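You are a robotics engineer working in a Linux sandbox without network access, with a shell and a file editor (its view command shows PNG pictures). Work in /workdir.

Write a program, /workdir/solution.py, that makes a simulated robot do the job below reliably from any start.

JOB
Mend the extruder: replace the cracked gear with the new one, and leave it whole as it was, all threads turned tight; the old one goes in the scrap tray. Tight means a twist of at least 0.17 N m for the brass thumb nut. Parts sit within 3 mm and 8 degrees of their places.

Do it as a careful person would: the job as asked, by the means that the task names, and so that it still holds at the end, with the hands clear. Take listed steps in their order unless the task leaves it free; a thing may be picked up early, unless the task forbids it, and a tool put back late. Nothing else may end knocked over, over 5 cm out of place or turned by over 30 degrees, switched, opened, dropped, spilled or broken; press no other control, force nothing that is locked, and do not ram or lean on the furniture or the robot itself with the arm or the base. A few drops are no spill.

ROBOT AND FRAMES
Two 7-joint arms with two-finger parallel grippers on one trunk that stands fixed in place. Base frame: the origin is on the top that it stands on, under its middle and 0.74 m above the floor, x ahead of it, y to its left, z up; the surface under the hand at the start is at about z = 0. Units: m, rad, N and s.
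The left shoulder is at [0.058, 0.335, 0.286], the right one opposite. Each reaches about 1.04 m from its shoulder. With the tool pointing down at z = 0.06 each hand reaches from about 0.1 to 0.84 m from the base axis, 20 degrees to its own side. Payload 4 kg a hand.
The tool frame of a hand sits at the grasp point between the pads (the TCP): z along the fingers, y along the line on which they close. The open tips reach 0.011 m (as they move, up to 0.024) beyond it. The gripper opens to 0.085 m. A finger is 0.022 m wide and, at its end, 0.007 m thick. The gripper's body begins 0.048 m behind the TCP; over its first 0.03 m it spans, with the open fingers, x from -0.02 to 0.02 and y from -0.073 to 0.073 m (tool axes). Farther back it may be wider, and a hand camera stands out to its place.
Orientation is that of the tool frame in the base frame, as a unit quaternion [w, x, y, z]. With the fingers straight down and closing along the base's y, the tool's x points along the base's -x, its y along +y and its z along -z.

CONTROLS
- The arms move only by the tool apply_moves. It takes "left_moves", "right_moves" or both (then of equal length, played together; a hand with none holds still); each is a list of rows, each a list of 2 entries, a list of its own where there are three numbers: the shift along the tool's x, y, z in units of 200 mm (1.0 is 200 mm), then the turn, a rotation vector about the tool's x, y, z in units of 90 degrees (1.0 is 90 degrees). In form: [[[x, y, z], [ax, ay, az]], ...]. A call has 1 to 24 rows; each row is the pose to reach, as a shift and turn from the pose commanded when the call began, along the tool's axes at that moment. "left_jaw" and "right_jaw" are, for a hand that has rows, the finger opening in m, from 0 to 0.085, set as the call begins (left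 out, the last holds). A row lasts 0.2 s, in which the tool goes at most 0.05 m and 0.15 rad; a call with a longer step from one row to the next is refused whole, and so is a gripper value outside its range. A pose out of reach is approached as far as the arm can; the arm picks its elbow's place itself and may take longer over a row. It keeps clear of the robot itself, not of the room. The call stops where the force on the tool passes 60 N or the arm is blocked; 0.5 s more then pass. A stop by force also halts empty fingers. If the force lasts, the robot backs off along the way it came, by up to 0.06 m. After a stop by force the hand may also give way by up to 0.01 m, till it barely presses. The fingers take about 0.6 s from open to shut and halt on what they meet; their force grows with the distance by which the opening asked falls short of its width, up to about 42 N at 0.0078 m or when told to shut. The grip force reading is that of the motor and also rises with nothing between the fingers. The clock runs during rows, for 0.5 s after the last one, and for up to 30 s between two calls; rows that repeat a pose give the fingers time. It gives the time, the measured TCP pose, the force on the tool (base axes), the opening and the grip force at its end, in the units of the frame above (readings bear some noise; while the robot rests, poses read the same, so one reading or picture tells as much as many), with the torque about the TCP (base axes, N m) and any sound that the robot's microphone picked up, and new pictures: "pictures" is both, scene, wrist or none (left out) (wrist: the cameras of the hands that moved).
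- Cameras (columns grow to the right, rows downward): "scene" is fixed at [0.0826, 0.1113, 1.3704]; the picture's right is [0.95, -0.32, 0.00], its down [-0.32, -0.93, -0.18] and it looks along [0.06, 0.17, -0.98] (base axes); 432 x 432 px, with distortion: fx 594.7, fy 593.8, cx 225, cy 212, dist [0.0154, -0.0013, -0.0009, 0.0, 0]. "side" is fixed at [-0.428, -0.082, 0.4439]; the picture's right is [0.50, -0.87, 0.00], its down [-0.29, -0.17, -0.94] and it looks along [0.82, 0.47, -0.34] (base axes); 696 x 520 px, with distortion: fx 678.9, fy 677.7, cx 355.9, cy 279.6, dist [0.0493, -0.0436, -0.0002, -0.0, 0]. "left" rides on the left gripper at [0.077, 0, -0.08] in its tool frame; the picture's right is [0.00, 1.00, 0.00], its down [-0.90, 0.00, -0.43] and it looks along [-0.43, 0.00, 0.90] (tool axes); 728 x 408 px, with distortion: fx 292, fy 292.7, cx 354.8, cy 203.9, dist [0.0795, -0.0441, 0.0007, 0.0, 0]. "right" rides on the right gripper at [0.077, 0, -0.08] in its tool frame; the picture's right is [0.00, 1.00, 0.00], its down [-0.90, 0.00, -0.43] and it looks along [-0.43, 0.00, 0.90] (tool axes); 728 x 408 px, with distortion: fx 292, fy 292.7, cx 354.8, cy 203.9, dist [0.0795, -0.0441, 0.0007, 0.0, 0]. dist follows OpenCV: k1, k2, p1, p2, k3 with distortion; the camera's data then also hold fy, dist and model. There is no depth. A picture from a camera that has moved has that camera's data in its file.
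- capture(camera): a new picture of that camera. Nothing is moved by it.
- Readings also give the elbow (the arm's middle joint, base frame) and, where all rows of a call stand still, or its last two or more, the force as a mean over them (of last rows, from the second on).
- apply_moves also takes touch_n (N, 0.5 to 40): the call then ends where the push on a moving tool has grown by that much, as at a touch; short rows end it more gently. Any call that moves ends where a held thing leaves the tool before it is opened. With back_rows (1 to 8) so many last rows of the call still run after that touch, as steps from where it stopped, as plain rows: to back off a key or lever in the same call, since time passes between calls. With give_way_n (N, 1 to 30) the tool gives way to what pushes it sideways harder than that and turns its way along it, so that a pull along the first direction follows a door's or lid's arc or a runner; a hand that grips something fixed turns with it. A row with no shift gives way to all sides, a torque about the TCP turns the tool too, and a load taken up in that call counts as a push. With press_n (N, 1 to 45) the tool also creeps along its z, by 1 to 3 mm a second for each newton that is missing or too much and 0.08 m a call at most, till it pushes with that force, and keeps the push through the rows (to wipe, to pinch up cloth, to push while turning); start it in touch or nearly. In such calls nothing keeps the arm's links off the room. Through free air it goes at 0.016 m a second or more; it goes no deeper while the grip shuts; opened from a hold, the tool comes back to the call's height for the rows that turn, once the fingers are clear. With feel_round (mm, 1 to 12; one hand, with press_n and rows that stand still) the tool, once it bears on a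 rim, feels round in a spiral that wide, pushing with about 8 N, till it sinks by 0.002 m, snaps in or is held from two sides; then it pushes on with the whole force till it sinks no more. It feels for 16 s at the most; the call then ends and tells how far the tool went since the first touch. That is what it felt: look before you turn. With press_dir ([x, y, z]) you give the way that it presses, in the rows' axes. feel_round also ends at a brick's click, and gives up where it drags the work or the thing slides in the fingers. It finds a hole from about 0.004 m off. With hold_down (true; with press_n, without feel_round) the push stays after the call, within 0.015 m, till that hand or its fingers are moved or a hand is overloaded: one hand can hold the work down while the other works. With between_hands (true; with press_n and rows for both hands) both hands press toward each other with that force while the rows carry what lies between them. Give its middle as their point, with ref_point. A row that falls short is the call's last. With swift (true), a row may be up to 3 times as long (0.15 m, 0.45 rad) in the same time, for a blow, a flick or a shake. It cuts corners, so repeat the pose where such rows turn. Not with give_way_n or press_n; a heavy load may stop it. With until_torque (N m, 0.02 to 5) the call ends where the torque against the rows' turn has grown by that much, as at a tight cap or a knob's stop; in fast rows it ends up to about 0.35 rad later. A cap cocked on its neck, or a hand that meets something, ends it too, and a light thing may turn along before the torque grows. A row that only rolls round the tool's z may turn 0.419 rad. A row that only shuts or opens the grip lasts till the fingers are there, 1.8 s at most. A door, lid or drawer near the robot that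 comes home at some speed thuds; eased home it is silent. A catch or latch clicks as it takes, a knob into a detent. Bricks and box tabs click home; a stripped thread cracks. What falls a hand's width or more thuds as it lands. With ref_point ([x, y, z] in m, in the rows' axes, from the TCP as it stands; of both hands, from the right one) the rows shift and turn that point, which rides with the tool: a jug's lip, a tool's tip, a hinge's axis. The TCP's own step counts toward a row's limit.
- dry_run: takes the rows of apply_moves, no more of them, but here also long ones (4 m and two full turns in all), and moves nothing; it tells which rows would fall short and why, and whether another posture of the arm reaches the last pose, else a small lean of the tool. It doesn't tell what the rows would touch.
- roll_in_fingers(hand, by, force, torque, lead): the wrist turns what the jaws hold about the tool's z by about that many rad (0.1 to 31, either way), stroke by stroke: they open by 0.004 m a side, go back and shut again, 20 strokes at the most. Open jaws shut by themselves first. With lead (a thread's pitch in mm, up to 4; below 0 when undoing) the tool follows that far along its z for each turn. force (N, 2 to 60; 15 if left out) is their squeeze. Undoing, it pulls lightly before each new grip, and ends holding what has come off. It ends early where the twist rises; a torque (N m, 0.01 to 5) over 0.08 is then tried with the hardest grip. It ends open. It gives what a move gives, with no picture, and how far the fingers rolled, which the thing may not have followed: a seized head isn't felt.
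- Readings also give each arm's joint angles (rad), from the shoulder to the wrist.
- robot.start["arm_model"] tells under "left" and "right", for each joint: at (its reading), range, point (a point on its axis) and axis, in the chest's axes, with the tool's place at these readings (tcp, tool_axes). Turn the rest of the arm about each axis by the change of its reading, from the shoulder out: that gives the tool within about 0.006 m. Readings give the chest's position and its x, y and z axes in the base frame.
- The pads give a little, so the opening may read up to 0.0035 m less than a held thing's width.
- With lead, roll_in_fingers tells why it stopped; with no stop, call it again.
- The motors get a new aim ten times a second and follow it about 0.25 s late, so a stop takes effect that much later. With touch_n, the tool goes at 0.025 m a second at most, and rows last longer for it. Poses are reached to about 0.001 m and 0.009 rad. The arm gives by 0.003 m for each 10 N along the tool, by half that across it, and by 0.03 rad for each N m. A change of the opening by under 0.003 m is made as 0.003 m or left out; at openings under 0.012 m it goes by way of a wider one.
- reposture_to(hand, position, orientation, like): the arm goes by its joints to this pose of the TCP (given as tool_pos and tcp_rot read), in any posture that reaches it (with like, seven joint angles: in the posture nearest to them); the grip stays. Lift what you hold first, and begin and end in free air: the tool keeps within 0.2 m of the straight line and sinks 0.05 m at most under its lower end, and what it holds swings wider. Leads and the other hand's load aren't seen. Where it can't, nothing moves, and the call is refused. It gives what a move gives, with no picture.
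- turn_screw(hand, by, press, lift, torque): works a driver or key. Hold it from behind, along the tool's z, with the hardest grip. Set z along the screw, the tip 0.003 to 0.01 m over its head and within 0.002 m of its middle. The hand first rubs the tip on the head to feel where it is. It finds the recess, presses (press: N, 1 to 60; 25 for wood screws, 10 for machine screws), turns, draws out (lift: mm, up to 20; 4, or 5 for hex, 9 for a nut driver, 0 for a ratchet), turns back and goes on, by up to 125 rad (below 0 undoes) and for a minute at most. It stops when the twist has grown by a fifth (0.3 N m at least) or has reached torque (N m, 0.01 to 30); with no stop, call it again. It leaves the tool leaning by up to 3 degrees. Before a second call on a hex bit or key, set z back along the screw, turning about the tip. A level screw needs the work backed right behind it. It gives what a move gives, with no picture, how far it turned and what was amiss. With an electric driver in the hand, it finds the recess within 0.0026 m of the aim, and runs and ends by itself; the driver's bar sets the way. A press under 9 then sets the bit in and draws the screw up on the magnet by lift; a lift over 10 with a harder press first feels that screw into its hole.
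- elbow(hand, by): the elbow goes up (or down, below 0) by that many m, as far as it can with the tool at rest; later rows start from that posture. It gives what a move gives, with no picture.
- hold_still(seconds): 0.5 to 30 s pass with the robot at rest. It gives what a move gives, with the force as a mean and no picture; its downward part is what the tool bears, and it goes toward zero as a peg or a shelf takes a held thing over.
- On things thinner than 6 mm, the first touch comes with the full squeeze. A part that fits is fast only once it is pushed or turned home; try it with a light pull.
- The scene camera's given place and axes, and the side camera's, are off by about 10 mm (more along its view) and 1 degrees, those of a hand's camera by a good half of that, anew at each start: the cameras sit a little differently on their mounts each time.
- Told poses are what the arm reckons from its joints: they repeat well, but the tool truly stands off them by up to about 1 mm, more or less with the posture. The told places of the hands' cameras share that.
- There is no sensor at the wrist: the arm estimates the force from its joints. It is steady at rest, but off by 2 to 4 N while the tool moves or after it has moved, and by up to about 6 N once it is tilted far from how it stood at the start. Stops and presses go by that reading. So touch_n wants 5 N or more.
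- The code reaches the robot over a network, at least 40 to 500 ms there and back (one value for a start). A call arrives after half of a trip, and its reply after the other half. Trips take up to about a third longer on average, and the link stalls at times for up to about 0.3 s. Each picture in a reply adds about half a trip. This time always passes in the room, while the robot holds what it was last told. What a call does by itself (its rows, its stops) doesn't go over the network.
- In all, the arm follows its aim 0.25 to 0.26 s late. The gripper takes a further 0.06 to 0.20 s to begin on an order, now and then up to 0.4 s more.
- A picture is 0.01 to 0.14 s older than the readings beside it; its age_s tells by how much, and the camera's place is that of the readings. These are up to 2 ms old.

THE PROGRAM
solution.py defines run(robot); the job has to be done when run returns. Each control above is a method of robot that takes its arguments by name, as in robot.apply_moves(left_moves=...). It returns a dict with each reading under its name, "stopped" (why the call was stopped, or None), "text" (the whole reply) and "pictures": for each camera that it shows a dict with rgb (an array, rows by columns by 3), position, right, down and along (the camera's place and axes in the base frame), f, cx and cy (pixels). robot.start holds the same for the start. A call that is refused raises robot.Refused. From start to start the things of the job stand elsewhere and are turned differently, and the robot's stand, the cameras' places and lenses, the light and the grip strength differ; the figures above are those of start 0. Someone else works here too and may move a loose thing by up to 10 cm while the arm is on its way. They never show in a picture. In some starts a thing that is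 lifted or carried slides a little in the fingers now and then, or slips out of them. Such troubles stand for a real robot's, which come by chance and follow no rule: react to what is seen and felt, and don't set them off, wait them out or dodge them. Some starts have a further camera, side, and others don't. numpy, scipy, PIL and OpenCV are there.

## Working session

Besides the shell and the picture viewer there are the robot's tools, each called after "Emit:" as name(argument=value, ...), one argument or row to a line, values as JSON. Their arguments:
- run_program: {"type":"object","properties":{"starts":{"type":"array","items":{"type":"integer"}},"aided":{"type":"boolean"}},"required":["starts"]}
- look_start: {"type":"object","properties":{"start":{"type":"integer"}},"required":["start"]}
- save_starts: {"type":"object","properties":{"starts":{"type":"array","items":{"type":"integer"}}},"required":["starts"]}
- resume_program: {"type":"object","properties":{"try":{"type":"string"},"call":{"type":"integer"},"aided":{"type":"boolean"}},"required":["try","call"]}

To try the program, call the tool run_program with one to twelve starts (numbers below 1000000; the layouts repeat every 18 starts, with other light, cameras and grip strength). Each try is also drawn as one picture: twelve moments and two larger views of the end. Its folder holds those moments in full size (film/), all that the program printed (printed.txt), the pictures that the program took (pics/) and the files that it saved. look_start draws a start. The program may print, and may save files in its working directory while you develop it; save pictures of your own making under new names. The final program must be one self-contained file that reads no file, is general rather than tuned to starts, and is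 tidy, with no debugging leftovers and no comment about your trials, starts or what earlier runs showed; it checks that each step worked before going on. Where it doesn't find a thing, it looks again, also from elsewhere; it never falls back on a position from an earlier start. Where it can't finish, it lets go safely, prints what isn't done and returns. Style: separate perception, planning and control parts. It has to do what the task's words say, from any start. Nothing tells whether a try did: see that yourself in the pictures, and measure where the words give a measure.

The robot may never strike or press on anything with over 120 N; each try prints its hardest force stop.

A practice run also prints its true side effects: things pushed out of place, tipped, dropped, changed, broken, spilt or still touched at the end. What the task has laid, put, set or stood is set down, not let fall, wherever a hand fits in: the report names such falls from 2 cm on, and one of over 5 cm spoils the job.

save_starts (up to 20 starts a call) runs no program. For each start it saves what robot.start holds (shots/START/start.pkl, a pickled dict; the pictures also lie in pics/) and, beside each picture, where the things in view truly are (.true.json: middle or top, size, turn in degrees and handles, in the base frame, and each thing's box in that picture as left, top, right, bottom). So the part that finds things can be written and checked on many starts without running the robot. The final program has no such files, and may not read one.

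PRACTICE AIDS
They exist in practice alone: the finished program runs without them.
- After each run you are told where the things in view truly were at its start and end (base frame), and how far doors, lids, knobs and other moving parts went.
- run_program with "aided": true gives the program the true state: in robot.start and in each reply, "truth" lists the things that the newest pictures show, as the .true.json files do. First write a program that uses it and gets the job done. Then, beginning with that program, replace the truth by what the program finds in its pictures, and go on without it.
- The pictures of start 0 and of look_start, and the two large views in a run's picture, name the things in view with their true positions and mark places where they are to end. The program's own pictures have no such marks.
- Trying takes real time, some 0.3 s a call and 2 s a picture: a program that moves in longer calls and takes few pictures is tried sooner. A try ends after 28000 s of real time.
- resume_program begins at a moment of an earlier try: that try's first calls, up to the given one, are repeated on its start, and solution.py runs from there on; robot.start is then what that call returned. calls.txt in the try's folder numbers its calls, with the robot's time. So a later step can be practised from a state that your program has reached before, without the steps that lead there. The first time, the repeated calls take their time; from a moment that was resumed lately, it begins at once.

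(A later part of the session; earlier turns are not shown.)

```bash
cd /workdir && cat src/p4_planning.py
```

```text
# =============================================================================
# Planning
#
# A stance is a hand's pose as five numbers: the grasp point's x, y and z, the
# bearing at which the hand's camera stands (yaw), and the lean about the line
# on which the fingers close, positive with the wrist toward the camera.
# =============================================================================

FINGERS_DOWN = np.diag([1.0, -1.0, -1.0])
UPPER_ARM = 0.421
FOREARM = 0.314
HAND_LENGTH = 0.3095
LEANS = np.array([0, 10, -10, 20, -20, 30, -30]) * DEGREE
STEEP_LEANS = np.arange(-60, 46, 5) * DEGREE
TIPPED = 45 * DEGREE
HOVER = 0.07
LIFT = 0.04
ABOVE_ALL = 0.34
FINGER_ROOM = 0.011
POST = (((0, 0, 0), (0, 0, 0.04), 0.052), ((0.035, 0, 0.095), (-0.07, 0, 0.095), 0.036),
        ((0, 0, 0.1), (-0.165, 0, 0.7), 0.026))


def tool_axes(stances):
    return Rotation.from_euler("ZY", np.reshape(stances, (-1, 5))[:, 3:]).as_matrix() @ FINGERS_DOWN


def tool_frame(stance):
    return Frame(np.array(stance[:3]), tool_axes(stance)[0])


def stance_of(frame, near_yaw):
    yaw = bearing(frame.axes[:, 1]) + np.pi / 2
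    return np.r_[frame.origin, near_yaw + wrap(yaw - near_yaw), np.arcsin(-frame.axes[2, 0])]


def raised(stance, by):
    return stance + [0, 0, by, 0, 0]


def finger_drop(opening, lean):
    """How far the fingertips' lower corner is under the grasp point."""
    return fingertip(opening) * np.cos(lean) + 0.011 * abs(np.sin(lean))


def stance_over(point, aside, height, yaw, lean):
    """The stance that is `aside` from a point toward the camera, and `height` over it; point and yaw may be arrays."""
    point, yaw = np.asarray(point), np.asarray(yaw)
    return np.stack(np.broadcast_arrays(point[..., 0] + aside * np.cos(yaw), point[..., 1] + aside * np.sin(yaw),
                                        point[..., 2] + height, yaw, lean), -1)


def grip_stance(part, base, yaw, lean):
    """The stance that holds an upright part whose underside's middle is at `base`."""
    aside = (fingertip(part.width) - 0.005) * np.sin(lean)
    return stance_over(base, aside, part.tip_height + finger_drop(part.width, lean), yaw, lean)


def pinch_stance(point, width, floor, yaw, lean):
    """The stance whose pads close on a point with their lower end, as far as the floor lets them."""
    corner = 0.008 * np.clip(lean / (40 * DEGREE), -1, 1) * ramp(point[2] - floor, 0.02, 0.008)
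    aside = (fingertip(width) - 0.004) * np.sin(lean) - corner * np.cos(lean)
    return stance_over(point, aside, max(floor + 0.002 - point[2], -0.012) + finger_drop(width, lean), yaw, lean)


def level_lean(in_hand):
    """The lean at which a held part is upright."""
    return np.arctan2(-in_hand.axes[0, 2], -in_hand.axes[2, 2])


def placing_stance(in_hand, base, yaw):
    """The stance that holds a part upright at `base`, given how it lies in the hand."""
    stance = np.array([0, 0, 0, yaw, level_lean(in_hand)])
    stance[:3] = base - tool_axes(stance)[0] @ in_hand.origin
    return stance


def laying_stance(part, in_hand, opening, place, yaw, lean):
    """The stance with a held part's middle over a place, and the part or else the fingers down on it."""
    frame = tool_frame([0, 0, 0, yaw, lean]).carry(in_hand)
    height = max(-part.lowest(frame), finger_drop(opening, lean))
    return np.r_[place - frame.outward(part.middle) * [1, 1, 0] + height * UP, yaw, lean]


def pointing(part, frame):
    """The bearing along which the fingers are to pass a part, or None if any will do."""
    if np.sin(frame.tilt) > (np.sin(TIPPED) if part.long else 0.2):
        return bearing(frame.axes[:, 2])
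    return frame.yaw + np.pi / 2 * (frame.tilt > TIPPED) if part.long else None


def yaw_lead(in_hand, lean):
    """The hand's yaw less that of the part that it holds."""
    return -tool_frame([0, 0, 0, 0, lean]).carry(in_hand).yaw


def between(start, end, step, turn_step):
    """Stances from after `start` up to `end`, no farther apart than the steps."""
    change = np.asarray(end) - start
    count = int(np.ceil(max(np.linalg.norm(change[:3]) / step, np.linalg.norm(change[3:]) / turn_step, 1e-9)))
    return start + np.arange(1, count + 1)[:, None] / count * change


def passes(track, stance):
    miss = track - stance
    return bool(((np.linalg.norm(miss[:, :3], axis=1) < 0.02) & (np.linalg.norm(miss[:, 3:], axis=1) < 0.2)).any())


def hand_balls(opening):
    """The hand as balls in its own frame: x, y, z, radius."""
    balls = [(0, 0, z, 0.044) for z in np.arange(-0.11, -0.32, -0.04)] + [(0.064, 0, -0.095, 0.024), (0.04, 0, -0.12, 0.026)]
    for side in (-1, 1):
        balls += [(0, side * (opening / 2 + 0.002), fingertip(opening) - 0.01, 0.01),
                  (0, side * (opening / 2 + 0.008), -0.012, 0.014),
                  (0, side * (opening / 2 + 0.016), -0.038, 0.017), (0, side * (0.035 + 0.11 * opening), -0.065, 0.018)]
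    return np.array(balls)


def part_balls(part, in_hand):
    """A held part as balls in the hand's frame."""
    length, width, height = part.size
    radius = height / 2
    centres = outline(length / 2 - radius, width / 2 - radius, radius, 4 if part.long else 2, 1)[:, :3]
    return np.c_[in_hand.outward(centres), np.full(len(centres), radius)]


def forearm_direction(spans):
    """From the elbow to the wrist, for wrists at these spans from the shoulder, with the elbow up."""
    reach = np.linalg.norm(spans, axis=1)
    dip = np.arccos(np.clip((reach ** 2 + FOREARM ** 2 - UPPER_ARM ** 2) / (2 * reach * FOREARM), -1, 1))
    slope, way = np.arcsin(spans[:, 2] / reach) - dip, np.arctan2(spans[:, 1], spans[:, 0])
    return np.c_[np.cos(slope) * np.cos(way), np.cos(slope) * np.sin(way), np.sin(slope)]


def segment_distance(points, start, end):
    start, along = np.asarray(start, float), np.subtract(end, start)
    share = np.clip((points - start) @ along / (along @ along), 0, 1)
    return np.linalg.norm(points - start - share[..., None] * along, axis=-1)


@dataclass(eq=False)
class Thing:
    """A part and where it is believed to be. It is not `in_the_way` while it is held or lost."""
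    part: Part
    frame: Frame
    in_the_way: bool = True

    def distance(self, points):
        local = self.frame.inward(points)
        return np.min([solid.distance(local) for solid in self.part.solids], 0)

    def corners(self, margin=0.0):
        length, width, height = self.part.size
        return self.frame.outward(list(itertools.product((-length / 2 - margin, length / 2 + margin),
                                                         (-width / 2 - margin, width / 2 + margin), (0, height))))


class Space:
    """Where there is room: air through which a camera has seen the table, and bare places on the table."""
    LOW = np.array([-0.3, -0.6, 0.005])
    SHAPE = (110, 145, 30)
    CELL = 0.01

    def __init__(self):
        self.cells = self.LOW + self.CELL * np.moveaxis(np.indices(self.SHAPE), 0, -1)
        self.air = np.zeros(self.SHAPE, bool)
        self.bare = np.zeros(self.SHAPE[:2], bool)
        self.depth = self.elbow_room = None

    def absorb(self, view, things):
        wood = (view.tone("wood", view.colours) > 0.5).astype(np.uint8) * view.clear
        wood = cv2.morphologyEx(wood, cv2.MORPH_OPEN, np.ones((5, 5), np.uint8))
        self.bare |= view.read(wood, view.project(self.cells[:, :, 0] * [1, 1, 0]), cv2.INTER_NEAREST) > 0
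        for thing in things:
            view.paint(wood, thing.corners(0.008), 1)
        pixels = view.project(self.cells.reshape(-1, self.SHAPE[2], 3))
        self.air |= view.read(wood * view.clear, pixels, cv2.INTER_NEAREST).reshape(self.SHAPE) > 0
        self.depth = None

    def refresh(self, body):
        """Measures the room at each cell. What is unseen counts as an obstacle if it is of some size and stands."""
        if self.depth is None:
            air = self.air.copy()
            for start, end, radius in body:
                air |= segment_distance(self.cells, start, end) < radius + 0.03
            blobs, _ = ndimage.label(ndimage.binary_opening(~air, np.ones((3, 3, 3))))
            air = ~np.isin(blobs, np.setdiff1d(blobs[:, :, 0], 0))
            air = np.pad(air, ((0, 0), (0, 0), (0, 8)), constant_values=True)
            self.depth = self.CELL * (ndimage.distance_transform_edt(air) - ndimage.distance_transform_edt(~air))
            self.elbow_room = self.CELL * (ndimage.distance_transform_edt(self.bare) - 0.5)

    def lookup(self, table, points):
        index = np.moveaxis((points - self.LOW) / self.CELL, -1, 0)
        return ndimage.map_coordinates(table, index[:table.ndim], order=1, mode="nearest")


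@dataclass
class Grip:
    """How a hand is to hold a part: one lean, and a yaw at each place where it has to be."""
    side: str
    lean: float
    yaws: list
    cost: float


@dataclass
class Hold:
    """How a hand holds a part. `lead` is the hand's yaw less the part's, or None if that is free."""
    side: str
    lean: float
    lead: float = None


@dataclass
class Stroke:
    """The yaws between which a hand can turn a nut."""
    lean: float
    low: float
    high: float
    pace: float


BARRED = 50.0


class Planner:
    def __init__(self, shoulders):
        self.shoulders = shoulders
        self.space = Space()
        self.things = []
        self.limbs = {side: [] for side in shoulders}
        self.body = list(POST) + [(shoulder * [1, 1, 0], shoulder + 0.02 * UP, 0.047) for shoulder in shoulders.values()]

    def facing(self, side, point):
        return bearing(np.asarray(point)[:3] - self.shoulders[side])

    def yaws(self, side, point, step=15 * DEGREE):
        return self.facing(side, point) + np.arange(-np.pi, np.pi + 1e-6, step)

    def strain(self, side, stances, balls, ignore=()):
        """For each stance how near it is to each limit: 0 with room to spare, 1 at the limit.

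        The limits are the robot's own body, reach, the wrist's twist, known things and unseen space."""
        self.space.refresh(self.body)
        shape, stances = np.shape(stances)[:-1], np.reshape(stances, (-1, 5))
        axes = tool_axes(stances)
        wrist = stances[:, :3] - HAND_LENGTH * axes[:, :, 2]
        span = wrist - self.shoulders[side]
        forearm = forearm_direction(span)
        points = np.concatenate([stances[:, None, :3] + np.einsum("mij,nj->mni", axes, balls[:, :3]),
                                 wrist[:, None] - np.array([[0.06], [0.12]]) * forearm[:, None]], 1)
        radii = np.r_[balls[:, 3], 0.04, 0.04]

        def gap(distances):
            return (np.min(distances, 0) - radii).min(1) if len(distances) else np.ones(len(stances))

        others = [limb for other, limbs in self.limbs.items() if other != side for limb in limbs]
        body = gap([segment_distance(points, start, end) - radius for start, end, radius in self.body + others])
        things = gap([thing.distance(points) for thing in self.things if thing.in_the_way and thing not in ignore])
        unseen = gap([self.space.lookup(self.space.depth, points)])
        reach = np.linalg.norm(span, axis=1)
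        bend = np.arccos(np.clip((forearm * axes[:, :, 2]).sum(1), -1, 1)) / DEGREE
        twist = np.abs(stances[:, 3] - np.arctan2(span[:, 1], span[:, 0])) / DEGREE
        joints = np.max([(reach - 0.66) / 0.055, (0.32 - reach) / 0.055, (bend - 104) / 10, (25 - bend) / 15], 0)
        terms = [(0.045 - body) / 0.024, joints, (twist - 140) / 40, (0.02 - things) / 0.018, (0.04 - unseen) / 0.03]
        return np.maximum(np.stack(terms, -1), 0).reshape(*shape, -1)

    def cost(self, side, stances, balls, ignore=(), strict=False):
        """The robot's own limits bar a stance; if `strict`, so do the others."""
        strain = self.strain(side, stances, balls, ignore)
        barred = (strain[..., :5 if strict else 3] > 1).any(-1)
        return (np.minimum(strain, 1) ** 2 + 5 * np.clip(strain - 1, 0, 2)).sum(-1) + BARRED * barred

    def visit_cost(self, side, stances, width, ignore, strict=False):
        """What it costs to come down to stances from above, with the fingers open round something so wide."""
        balls = hand_balls(width + FINGER_ROOM)
        return np.max([self.cost(side, raised(stances, lift), balls, ignore, strict) for lift in (0, HOVER)], 0)

    def yaws_along(self, side, point, way):
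        """The yaws that go along a bearing, one way round or the other; all yaws if it is None."""
        middle = self.facing(side, point)
        return self.yaws(side, point) if way is None else middle + wrap(way + np.array([0, np.pi]) - middle)

    def grips(self, part, places, sides=("left", "right"), leans=LEANS):
        """The grips that serve at all places, best first. A place is a frame and the things to ignore there."""
        grips = []
        for side, lean, flip in itertools.product(sides, leans, (0, 1) if part.long else (0,)):
            yaws, total = [], 2.5 * abs(lean) + 4 * lean ** 2
            for frame, ignore in places:
                options = self.yaws_along(side, frame.origin, pointing(part, frame))
                options = options[[flip]] if part.long else options
                costs = self.visit_cost(side, grip_stance(part, frame.origin, options, lean), part.width, ignore)
                costs = costs + 0.03 * np.abs(options - (yaws[-1] if yaws else self.facing(side, frame.origin)))
                yaws.append(options[costs.argmin()])
                total += costs.min()
            if total < BARRED:
                grips.append(Grip(side, lean, yaws, total))
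        return sorted(grips, key=lambda grip: grip.cost)

    def pinches(self, thing, failed):
        """The ways to take a part that lies anyhow, each as a side and a stance, and the part's width there.

        Those come first that can turn it farthest toward upright and are unlike the `failed` stances."""
        part, frame = thing.part, thing.frame
        point, width = part.flank if frame.tilt > TIPPED else ((0, 0, part.tip_height + 0.012), part.width)
        point, goal = frame.outward(point), max(frame.tilt - np.pi / 2, 20 * DEGREE)
        found = []
        for side, lean in itertools.product(self.shoulders, STEEP_LEANS):
            yaws = self.yaws_along(side, point, pointing(part, frame))
            stances = pinch_stance(point, width, max(part.lowest(frame), 0), yaws, lean)
            for stance, cost in zip(stances, self.visit_cost(side, stances, width, [thing])):
                level = level_lean(tool_frame(stance).relate(frame))
                tilt = abs(level - np.clip(level, STEEP_LEANS[0], STEEP_LEANS[-1]))
                again = sum(np.linalg.norm((stance - other)[3:]) < 12 * DEGREE for other in failed)
                found.append((cost + 4 * max(tilt - goal, 0) + lean ** 2 + 2 * again, side, stance))
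        return [entry[1:] for entry in sorted(found, key=lambda entry: entry[0]) if entry[0] < BARRED], width

    def strokes(self, side, base, ignore):
        """The ways to turn a nut whose underside is at `base`, fastest first."""
        balls, strokes = hand_balls(NUT.width + FINGER_ROOM), []
        for lean in np.arange(-30, 31, 5) * DEGREE:
            yaws = self.yaws(side, base, 4 * DEGREE)
            stances = grip_stance(NUT, base, yaws, lean)
            strain = np.maximum(self.strain(side, stances, balls, ignore), self.strain(side, raised(stances, 0.03), balls, ignore))
            for limits, doubt in ((5, 1), (3, 10)):
                runs, count = ndimage.label((strain[:, :limits] <= 1).all(1))
                for run in range(1, count + 1):
                    inside = np.flatnonzero(runs == run)
                    while len(inside) > (36 if abs(lean) > DEGREE else 50):
                        inside = inside[1:] if strain[inside[0]].sum() > strain[inside[-1]].sum() else inside[:-1]
                    width = yaws[inside[-1]] - yaws[inside[0]]
                    if width > 35 * DEGREE:
                        pace = (2.5 / width + (2.9 if abs(lean) > DEGREE else 1.0)) * (1 + abs(lean)) * doubt
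                        strokes.append(Stroke(lean, yaws[inside[0]], yaws[inside[-1]], pace))
        return sorted(strokes, key=lambda stroke: stroke.pace)

    def parking(self, thing, holds, near, yaw_now, shun=()):
        """The best place on the table for a thing that all the holds reach, and the first hold's yaw there; or None."""
        self.space.refresh(self.body)
        part = thing.part
        length, width, _ = part.size
        steps = np.arange(-0.44, 0.45, 0.02)
        bases = lattice(near[0] + steps, near[1] + steps, 0).reshape(-1, 3)
        for place in shun:
            bases = bases[np.linalg.norm(bases - place * [1, 1, 0], axis=1) > 0.05]
        best, least = None, BARRED
        turns = [0.0] if holds[0].lead is None else np.arange(0, FULL_TURN, 15 * DEGREE)
        for yaw in turns:
            cores = bases[:, None] + np.linspace(-1, 1, 3)[:, None] * (length - width) / 2 * heading(yaw)
            room = self.space.lookup(self.space.elbow_room, cores)
            for other in self.things:
                if other.in_the_way and other is not thing:
                    room = np.minimum(room, other.distance(cores) - 0.008)
            room = room.min(1) - width / 2
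            costs = 4 * np.linalg.norm(bases - near * [1, 1, 0], axis=1) + 2.5 * ramp(room, 0.06, 0.012) ** 3
            chosen = np.flatnonzero(room > 0.012)
            chosen = chosen[np.argsort(costs[chosen])[:400 // len(turns) + 150]]
            if not len(chosen):
                continue
            places, costs, first = bases[chosen], costs[chosen], None
            for hold in holds:
                middle = np.array([[self.facing(hold.side, place)] for place in places])
                yaws = middle + (np.arange(-165, 166, 15) * DEGREE if hold.lead is None else wrap(yaw + hold.lead - middle))
                visits = self.visit_cost(hold.side, grip_stance(part, places[:, None], yaws, hold.lean), width, [thing], True)
                if first is None:
                    visits = visits + 0.12 * np.abs(yaws - yaw_now)
                    first = yaws[np.arange(len(yaws)), visits.argmin(1)]
                costs = costs + visits.min(1)
            if costs.min() < least:
                best, least = (Frame.upright(places[costs.argmin()], yaw), first[costs.argmin()]), costs.min()
        return best

    def vantages(self, side, target, height, balls, ahead=0.015, leans=LEANS):
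        """Stances about `height` over a target that lies `ahead` on the camera's side, and their costs, best first."""
        options = itertools.product(leans, (-0.02, 0, 0.04), (-0.05, 0, 0.05), self.yaws(side, target),
                                    (height, height + 0.06, max(height, ABOVE_ALL - target[2])))
        lean, more, aside, yaw, over = np.array(list(options)).T
        behind = ahead + more - over * np.tan(lean)
        stances = np.c_[target[0] - behind * np.cos(yaw) - aside * np.sin(yaw),
                        target[1] - behind * np.sin(yaw) + aside * np.cos(yaw), target[2] + over, yaw, lean]
        costs = (self.cost(side, stances, balls, strict=True) + 6 * (np.abs(more) + np.abs(aside)) + 2 * np.abs(lean)
                 + 2 * (over > height) + 15 * (over - height))
        order = [k for k in np.argsort(costs) if costs[k] < BARRED]
        return stances[order], costs[order]

    def routes(self, side, start, end, balls):
        """Ways from one stance to another, best first, each as its corners and as a track of stances."""
        line = (end - start)[:3] * [1, 1, 0]
        along = heading(bearing(line))
        across = np.cross(UP, along)
        lowest = min(start[2], end[2])
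        routes = [[end]]
        for height in {start[2], end[2], max(start[2], end[2]) + 0.03, *np.maximum(lowest, (0.13, 0.18, 0.26, ABOVE_ALL, 0.39))}:
            first, last = raised(start, height - start[2]), raised(end, height - end[2])
            routes += [[first, last, end], [first, end], [last, end]]
            for aside, ahead, share in itertools.product((-0.16, -0.08, -0.03, 0, 0.03, 0.08, 0.16), (-0.08, 0, 0.08), (0, 0.5, 1)):
                via = (first + last) / 2 + np.r_[aside * across + ahead * along, 0, 0]
                corners = [np.r_[via[:3], first[3:]], np.r_[via[:3], last[3:]]] if share == 0.5 else \
                    [np.r_[via[:3], first[3:] + share * (last - first)[3:]]]
                routes.append([first, *corners, last, end])
                if share and abs(start[2] - end[2]) > 0.1:
                    routes += [[first, *corners, end], [*corners, last, end]]
        tracks = [np.vstack([between(a, b, 0.025, 0.25) for a, b in zip([start] + route, route)]) for route in routes]
        strain = self.strain(side, np.vstack(tracks + [start, end]), balls)
        excess = np.maximum(strain[:-2] - np.maximum(strain[-2:].max(0) + 0.02, 0.4), 0).sum(1)
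        costs = [0.02 * len(track) + 0.01 * len(route) + 6 * part.max() + 0.3 * part.sum()
                 for route, track, part in zip(routes, tracks, np.split(excess, np.cumsum([len(t) for t in tracks])))]
        return [(routes[k], tracks[k]) for k in np.argsort(costs) if costs[k] < min(costs) + 6]
```

```bash
cd /workdir && cat src/p5_arm.py; cat build.sh; cat dev/shim.py
```

```text
# =============================================================================
# Control: one arm
# =============================================================================

class Blocked(Trouble):
    """A hand did not get where it was sent."""


class Dropped(Trouble):
    """A part has left the fingers, or has toppled between them."""


ROWS_PER_CALL = 22
SHUT = 0.0
WIDE_OPEN = 0.085


class Link:
    """The robot, with its newest readings."""

    def __init__(self, robot):
        self.robot = robot
        self.readings = robot.start

    def act(self, control, **arguments):
        try:
            self.readings = getattr(self.robot, control)(**arguments)
        except self.robot.Refused as refusal:
            raise Blocked(f"{control} was refused: {refusal}") from refusal
        return self.readings["stopped"]

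    def picture(self, camera):
        return self.robot.capture(camera=camera)["pictures"][camera]

    def first_shortfall(self, side, rows):
        """The index of the first row that the arm could not reach, or None."""
        try:
            text = self.robot.dry_run(**{f"{side}_moves": rows})["text"]
        except self.robot.Refused:
            return 0
        found = re.search(r"fall short: rows? (\d+)", text)
        return int(found.group(1)) - 1 if found else None


def rows_from(frame, stances):
    """Stances as the rows of a call that begins at `frame`."""
    rows, before = [], np.zeros(3)
    for stance in stances:
        local = frame.relate(tool_frame(stance))
        vector = turn_vector(local.axes)
        other_way = vector * (1 - FULL_TURN / max(np.linalg.norm(vector), 1e-9))
        before = min((vector, other_way), key=lambda option: np.linalg.norm(option - before))
        rows.append([(local.origin / 0.2).tolist(), (before / (np.pi / 2)).tolist()])
    return rows


class Arm:
    def __init__(self, link, side):
        self.link, self.side = link, side
        self.camera = Camera()
        self.load = self.in_hand = self.held_width = None
        self.fumbled = False
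        foot = link.robot.start["arm_model"][side]["point"][0]
        self.shoulder = np.array(link.readings["chest position"]) + [foot[0], foot[1], 0]
        twist = self.read("joint angles")[6] * (1 if side == "right" else -1)
        self.aim = stance_of(self.frame, bearing(self.frame.origin - self.shoulder) + twist)
        self.rest = raised(self.aim, max(ABOVE_ALL - self.aim[2], 0))

    def read(self, name):
        return np.array(self.link.readings[f"{self.side}_{name}"])

    @property
    def frame(self):
        return Frame(self.read("tool_pos"), Rotation.from_quat(np.roll(self.read("tcp_rot"), -1)).as_matrix())

    @property
    def stance(self):
        return stance_of(self.frame, self.aim[3])

    @property
    def opening(self):
        return float(self.read("opening"))

    def balls(self, opening=None):
        balls = hand_balls(opening or self.opening)
        return np.vstack([balls, part_balls(self.load.part, self.in_hand)]) if self.load else balls

    def limbs(self):
        hand, elbow = self.frame, self.read("elbow")
        outward = heading(bearing(hand.origin - self.shoulder) + np.sign(self.shoulder[1]) * np.pi / 2)
        wrist = hand.outward([0, 0, -HAND_LENGTH])
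        return [(self.shoulder + 0.03 * outward, elbow, 0.045), (elbow, wrist, 0.05), (wrist, hand.origin, 0.08)]

    def holds(self, width):
        return abs(self.opening - width) < 0.0045

    def hold_at(self, lean):
        return Hold(self.side, lean, yaw_lead(self.in_hand, lean) if self.load.part.long else None)

    def look(self):
        view = View(self.link.picture(self.side), self.camera, self.frame, self.opening)
        if self.camera.wood is None:
            self.camera.learn_colours(view)
        return view

    def move(self, stances, jaw=None, strained=False, **options):
        """Plays stances as one call and returns why it was stopped, if it was.

        `strained` says that a force holds the hand off the pose that it was last sent to."""
        start = self.stance
        options[f"{self.side}_moves"] = rows_from(tool_frame(self.aim) if strained else self.frame, stances)
        if jaw is not None:
            options[f"{self.side}_jaw"] = float(jaw)
        stopped = self.link.act("apply_moves", **options)
        self.aim = np.array(stances[-1])
        reached = stance_of(self.frame, (start[3] + self.aim[3]) / 2)
        if stopped or not self.is_at(self.aim, 0.008):
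            self.aim = reached
        if self.load and not self.holds(self.held_width):
            self.load.frame, name = self.frame.carry(self.in_hand), self.load.part.name
            self.load, self.fumbled = None, True
            raise Dropped(f"the {name} slipped out of the fingers")
        return stopped

    def is_at(self, stance, within=0.003):
        miss = self.stance - stance
        return np.linalg.norm(miss[:3]) < within and np.linalg.norm(miss[3:]) < 3 * DEGREE

    def go(self, corners, jaw=None):
        """Moves through free air."""
        stances, here = [], self.stance
        for corner in corners:
            if np.abs(corner - here).max() > 1e-4:
                stances += [*between(here, corner, 0.04, 0.14), corner]
            here = corner
        stances = stances[:-1] or [corners[-1]]
        for part in np.array_split(stances, -(-len(stances) // ROWS_PER_CALL)):
            stopped = self.move(part, jaw)
            if not stopped and not self.is_at(part[-1]) and self.is_at(part[-1], 0.015):
                stopped = self.move(part[-1:])
            if stopped or not self.is_at(part[-1], 0.005):
                raise Blocked(f"the {self.side} hand was held up ({stopped or 'out of reach'})")

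    def first_shortfall(self, stances):
        return self.link.first_shortfall(self.side, rows_from(self.frame, stances))

    def first_miss(self, corners):
        """The first stance on a way that the arm could not reach, or None."""
        for step in 0.04 * 1.3 ** np.arange(12):
            stances = np.vstack([between(a, b, step, 6 * step) for a, b in zip([self.stance, *corners], corners)])
            if len(stances) <= 24:
                break
        short = self.first_shortfall(stances)
        return None if short is None else stances[short]

    def set_jaw(self, jaw, strained=False):
        self.move([self.aim if strained else self.stance], jaw, strained)

    def descend(self, end):
        """Lowers the hand until it touches, and returns how far over `end` it is then."""
        for _ in range(3):
            height = self.stance[2]
            stopped = self.move(between(self.stance, end, 0.005, 0.1)[:24], touch_n=6)
            if not stopped or height - self.stance[2] < 0.002 or self.stance[2] - end[2] < 0.008:
                break
        gap = self.stance[2] - end[2]
        return gap if stopped or gap > 0.004 else 0.0

    def ease_up(self, height):
        """Lifts what the fingers hold by so much, gently; returns False if it holds fast."""
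        top = raised(self.stance, height)
        stopped = self.move(between(self.stance, top, 0.005, 0.1), touch_n=13)
        return not stopped and self.is_at(top, 0.006)

    def press(self, stances, force, **options):
        """Plays stances while the hand pushes straight down."""
        self.move(stances, press_n=force, press_dir=(self.frame.axes.T @ -UP).tolist(), **options)
        self.aim = self.stance

    def close_on(self, low, width, slack=0.002):
        """Comes down and shuts the fingers. Returns whether they hold something so wide; if not, it backs off."""
        if self.descend(low) < slack:
            self.set_jaw(SHUT)
            if self.holds(width):
                return True
            self.set_jaw(width + FINGER_ROOM)
        self.go([raised(low, HOVER)])
        return False

    def take(self, thing, in_hand):
        self.load, self.in_hand, self.held_width = thing, in_hand, self.opening
        thing.in_the_way = False

    def take_measured(self, thing):
        """Measures how an upright part that has just been gripped lies in the hand."""
        hand = self.frame
        centred = thing.frame.shifted(-hand.inward(thing.frame.origin)[1] * hand.axes[:, 1])
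        found = fit(self.look(), thing.part, centred, spans=(4, 3, 2, 2))
        self.take(thing, hand.relate(found.frame if found.score > 0.35 else centred))

    def check_hold(self):
        """Measures anew how the held part lies in the hand; returns whether it is still well held."""
        found = locate_in_hand(self.look(), self.load.part, self.in_hand)
        change = self.in_hand.relate(found.frame)
        if found.score > 0.35:
            self.in_hand = found.frame
        return found.score > 0.35 and np.linalg.norm(change.origin) < 0.003 and change.tilt < 4 * DEGREE

    def release(self):
        thing, self.load = self.load, None
        thing.frame, thing.in_the_way = self.frame.carry(self.in_hand), True
        self.set_jaw(self.held_width + FINGER_ROOM, strained=True)


#!/bin/bash
# build.sh [dev]
cd /workdir; cat src/p*.py > solution.py
[ "$1" = dev ] && cat dev/shim.py >> solution.py
[ -n "$2" ] && cat "$2" >> solution.py
python -c "import ast;ast.parse(open('/workdir/solution.py').read())" && wc -l solution.py


# ---- dev shim ----
import pickle as _pickle, time as _time, sys as _sys, traceback as _tb
np.set_printoptions(precision=4, suppress=True, linewidth=200)
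_S = dict(n=0, truth=[], pics=0, t0=_time.time())
import builtins as _bi
_LOG = open('log.txt', 'w', buffering=1)
def _log(*a):
    _bi.print(*a, file=_LOG)
    if str(a[0]).strip().split(' ')[0] in ('TROUBLE', 'SAMPLE', 'real', 'INJECT', 'REFUSED', 'VERDICT') and 'no way there' not in str(a): _bi.print(('(%d) ' % _S['n'] + ' '.join(map(str, a)).strip())[:150])
def print(*a):
    _bi.print(*a, file=_LOG)
    if not str(a[0]).startswith('Done'): _bi.print(*a)
def _note_truth(r):
    if r.get('truth') or r.get('pictures'): _S['truth'] = r.get('truth') or []
def _where():
    f = _sys._getframe(2); names = []
    while f and len(names) < 9:
        if f.f_code.co_name not in ('<lambda>', 'run', '_run', 'inner', '<module>', 'move', 'act', 'take_route', 'picture', '_look2', '_tno2', '_fs2', 'first_shortfall', 'first_miss'): names.append(f.f_code.co_name)
        if f.f_code.co_name == 'run': break
        f = f.f_back
    return '<'.join(names[:3])
class _Robot:
    def __init__(s, r): s._r = r; s.start = r.start; s.Refused = r.Refused; _note_truth(r.start)
    def __getattr__(s, name):
        fn = getattr(s._r, name)
        def call(**k):
            try: r = fn(**k)
            except s.Refused as e:
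                _log('REFUSED', name, e, _where()); raise
            _S['n'] += 1; _note_truth(r)
            if name == 'capture':
                _S['pics'] += 1; _S['pic'] = r
                _log('#%d capture %s %s' % (_S['n'], k['camera'], _where()))
            elif name == 'dry_run':
                if 'every row' not in r['text']: _log('#%d dry %s | %s' % (_S['n'], _where(), r['text'][:230].replace('\n', ' ')))
            else:
                h = 'left' if 'left_moves' in k else 'right'
                rows = k.get(h + '_moves', []); o = {a: b for a, b in k.items() if not a.endswith('_moves') and a != 'press_dir'}
                q = r[h + '_tcp_rot']; R = Rotation.from_quat(np.roll(q, -1)).as_matrix(); st = stance_of(Frame(np.array(r[h + '_tool_pos']), R), 0)
                snd = [l for l in r['text'].split('\n') if 'sound' in l or 'heard' in l or 'sank' in l]
                _log('#%d t%.1f %s %s n%d %s p%s y%.1f l%.1f o%.4f g%.0f F%s q7 %.2f %s %s' % (_S['n'], r['t'], h[0] if name == 'apply_moves' else name, _where(), len(rows), o or '', st[:3], st[3] / DEGREE, st[4] / DEGREE, r[h + '_opening'], r[h + '_gripper_force'], r[h + '_force'], r[h + '_joint angles'][6], ('STOP ' + r['stopped'].replace('stopped in ', '').replace(' (right hand)', '').split(';')[0].replace('the force on the tool changed by as much as was asked', 'touch')[:150]) if r['stopped'] else '', snd or ''))
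            return r
        return call
_NAMES = {'thumb nut': 'brass thumb nut', 'new gear': 'gear', 'extruder': 'idler bridge'}
def _err(part, frame):
    names = ['gear', 'cracked gear'] if part is GEAR else [_NAMES.get(part.name, part.name)]
    c = frame.outward([0, 0, part.size[2] / 2 if part is not EXTRUDER else 0.055])
    ts = [t for t in _S['truth'] if t['name'] in names and 'centre' in t]
    if not ts: return ''
    t = min(ts, key=lambda t: np.linalg.norm(c - t['centre']))
    return 'ERR %s yaw %.1f (true tilt %s)' % (((c - t['centre']) * 1000).round(1), wrap(frame.yaw - t['yaw'] * DEGREE, part.period or 1e-9) / DEGREE, t.get('tilt'))
_look = Arm.look
def _look2(self):
    v = _look(self); v.n, v.truth = _S['n'], _S['pic'].get('truth')
    _pickle.dump(dict(picture=_S['pic']['pictures'][self.side], truth=_S['pic'].get('truth'), hand=(v.hand.origin, v.hand.axes), opening=self.opening, mount=self.camera.mount.copy(), wood=self.camera.wood, calibrated=self.camera.calibrated,
                      in_hand=(self.in_hand.origin, self.in_hand.axes) if self.load else None, load=self.load.part.name if self.load else None), open('v%03d.pkl' % _S['n'], 'wb'))
    return v
Arm.look = _look2
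_search, _locate, _lih, _calibrate, _fit = search, locate, locate_in_hand, Calibration.finish, fit
def search(view, part, centre, reach, *a, **k):
    r = _search(view, part, centre, reach, *a, **k); _log('   search', part.name, 'reach', reach, 'score %.2f' % r.score, r.frame.origin, _err(part, r.frame) if view.hand is None or part is TRAY else ''); return r
def locate(view, part, *a, **k):
    r = _locate(view, part, *a, **k); _log('   locate', part.name, *(('%.2f' % r.score, r.frame.origin, _err(part, r.frame)) if r else ('NONE',))); return r
def locate_in_hand(view, part, in_hand):
    r = _lih(view, part, in_hand); ch = in_hand.relate(r.frame)
    _log('   in hand', part.name, '%.2f' % r.score, 'change', (ch.origin * 1000).round(1), 'tilt %.1f' % (ch.tilt / DEGREE), _err(part, view.hand.carry(r.frame))); return r
def _cal2(self):
    r = _calibrate(self); _log('   calibrate', r, len(self.views), (self.camera.mount * 1000).round(1), *((self.frame.origin, self.frame.yaw / DEGREE, _err(self.part, self.frame), np.round([share_on_edges(v, self.part, self.frame, e, 1.2) for v, e in self.edges.items()], 2)) if self.frame else ('NONE',))); return r
Calibration.finish = _cal2
def fit(view, part, frame, *a, **k):
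    r = _fit(view, part, frame, *a, **k)
    if _sys._getframe(1).f_code.co_name in ('take_measured', 'sits_at'): _log('   ' + _sys._getframe(1).f_code.co_name, part.name, '%.2f' % r.score, 'moved', ((r.frame.origin - frame.origin) * 1000).round(1), 'in hand', (view.hand.inward(r.frame.origin) * 1000).round(1), _err(part, r.frame))
    return r
_still = stillness
def stillness(before, after, base):
    r = _still(before, after, base)
    ys = [[t['yaw'] for t in v.truth or [] if 'nut' in t['name'] and level_distance(base, t['centre']) < 0.01] for v in (before, after)]
    _log('   still %.2f' % r, before.n, after.n, 'true', *ys); return r
_fs = Winder.try_out
def _fs2(self):
    r = _fs(self); s = self.stroke; _log('   stroke lean %.0f from %.0f to %.0f' % (s.lean / DEGREE, s.low / DEGREE, s.high / DEGREE)); return r
Winder.try_out = _fs2
_fp = find_posture
def find_posture(views, part, centres):
    r = _fp(views, part, centres)
    _log('   posture', part.name, '%.2f' % r.score, [v.n for v in views], r.frame.outward(part.middle), 'tilt %.0f' % (r.frame.tilt / DEGREE), 'low %.1f' % (1000 * part.lowest(r.frame)), _err(part, r.frame))
    _pickle.dump(dict(views=[v.n for v in views], part=part.name, centres=centres), open('q%03d.pkl' % _S['n'], 'wb')); return r
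_ti = Trouble.__init__
def _ti2(self, *a):
    Exception.__init__(self, *a); _log('   TROUBLE', type(self).__name__, *a)
Trouble.__init__ = _ti2
import gzip as _gzip, io as _io
_PARTS = {p.name: p for p in (NUT, GEAR, NEW_GEAR, OLD_GEAR, BRIDGE, EXTRUDER, TRAY)}
_CLASSES = (Repair, Link, Arm, Planner, Space, Camera, View, Thing, Frame, Stroke, Grip, Winder)
def _freeze(o, seen):
    if isinstance(o, Part): return ('part', o.name)
    if isinstance(o, _CLASSES):
        if id(o) in seen: return ('ref', id(o))
        seen.add(id(o)); d = {k: v for k, v in o.__dict__.items() if k not in ('robot', 'readings', 'cells')}
        if isinstance(o, Space): d.update(depth=None, elbow_room=None)
        return ('obj', type(o).__name__, id(o), {k: _freeze(v, seen) for k, v in d.items()})
    if isinstance(o, list): return ('list', [_freeze(v, seen) for v in o])
    if isinstance(o, dict): return ('dict', {k: _freeze(v, seen) for k, v in o.items()})
    return ('raw', o)
def _thaw(f, made):
    if f[0] == 'part': return _PARTS[f[1]]
    if f[0] == 'ref': return made[f[1]]
    if f[0] == 'obj':
        cls = globals()[f[1]]; o = made[f[2]] = cls() if cls is Space else object.__new__(cls)
        for k, v in f[3].items(): o.__dict__[k] = _thaw(v, made)
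        return o
    if f[0] == 'list': return [_thaw(v, made) for v in f[1]]
    if f[0] == 'dict': return {k: _thaw(v, made) for k, v in f[1].items()}
    return f[1]
RESUME = None
_steps, _init = Repair.steps, Repair.__init__
def _init2(self, robot):
    if not RESUME: return _init(self, robot)
    f = _pickle.load(_gzip.open('/workdir/runs/%s/state%d.gz' % RESUME)); robot.start.setdefault('arm_model', {s: dict(point=[[0.06, y, -0.128]]) for s, y in (('left', .33), ('right', -.33))})
    _init(self, robot); made = {f[2]: self}
    for k, v in f[3].items(): self.__dict__[k] = _thaw(v, made)
    self.link.robot, self.link.readings = robot, robot.start
def _steps2(self):
    def wrapped(k, step):
        def inner():
            if RESUME and k < RESUME[1]: return
            _log('=== step %d begins after call %d' % (k, _S['n']))
            if k: _pickle.dump(_freeze(self, set()), _gzip.open('state%d.gz' % k, 'wb', compresslevel=1))
            step()
        return inner
    return [(name, wrapped(k, step)) for k, (name, step) in enumerate(_steps(self))]
Repair.steps, Repair.__init__ = _steps2, _init2
_run = run
def run(robot):
    try: _run(_Robot(robot))
    finally: _log('real %.0f s, cpu %.0f s, calls %d, pictures %d' % (_time.time() - _S['t0'], _time.process_time(), _S['n'], _S['pics']))
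_tno = Repair.take_nut_off
def _tno2(self, index):
    if index == 0:
        _pickle.dump(dict(air=np.packbits(self.planner.space.air), bare=self.planner.space.bare, things=[(t.part.name, t.frame.origin, t.frame.yaw, t.in_the_way) for t in self.planner.things], mount=self.overhead.mount), open('space.pkl', 'wb'))
    return _tno(self, index)
Repair.take_nut_off = _tno2
```

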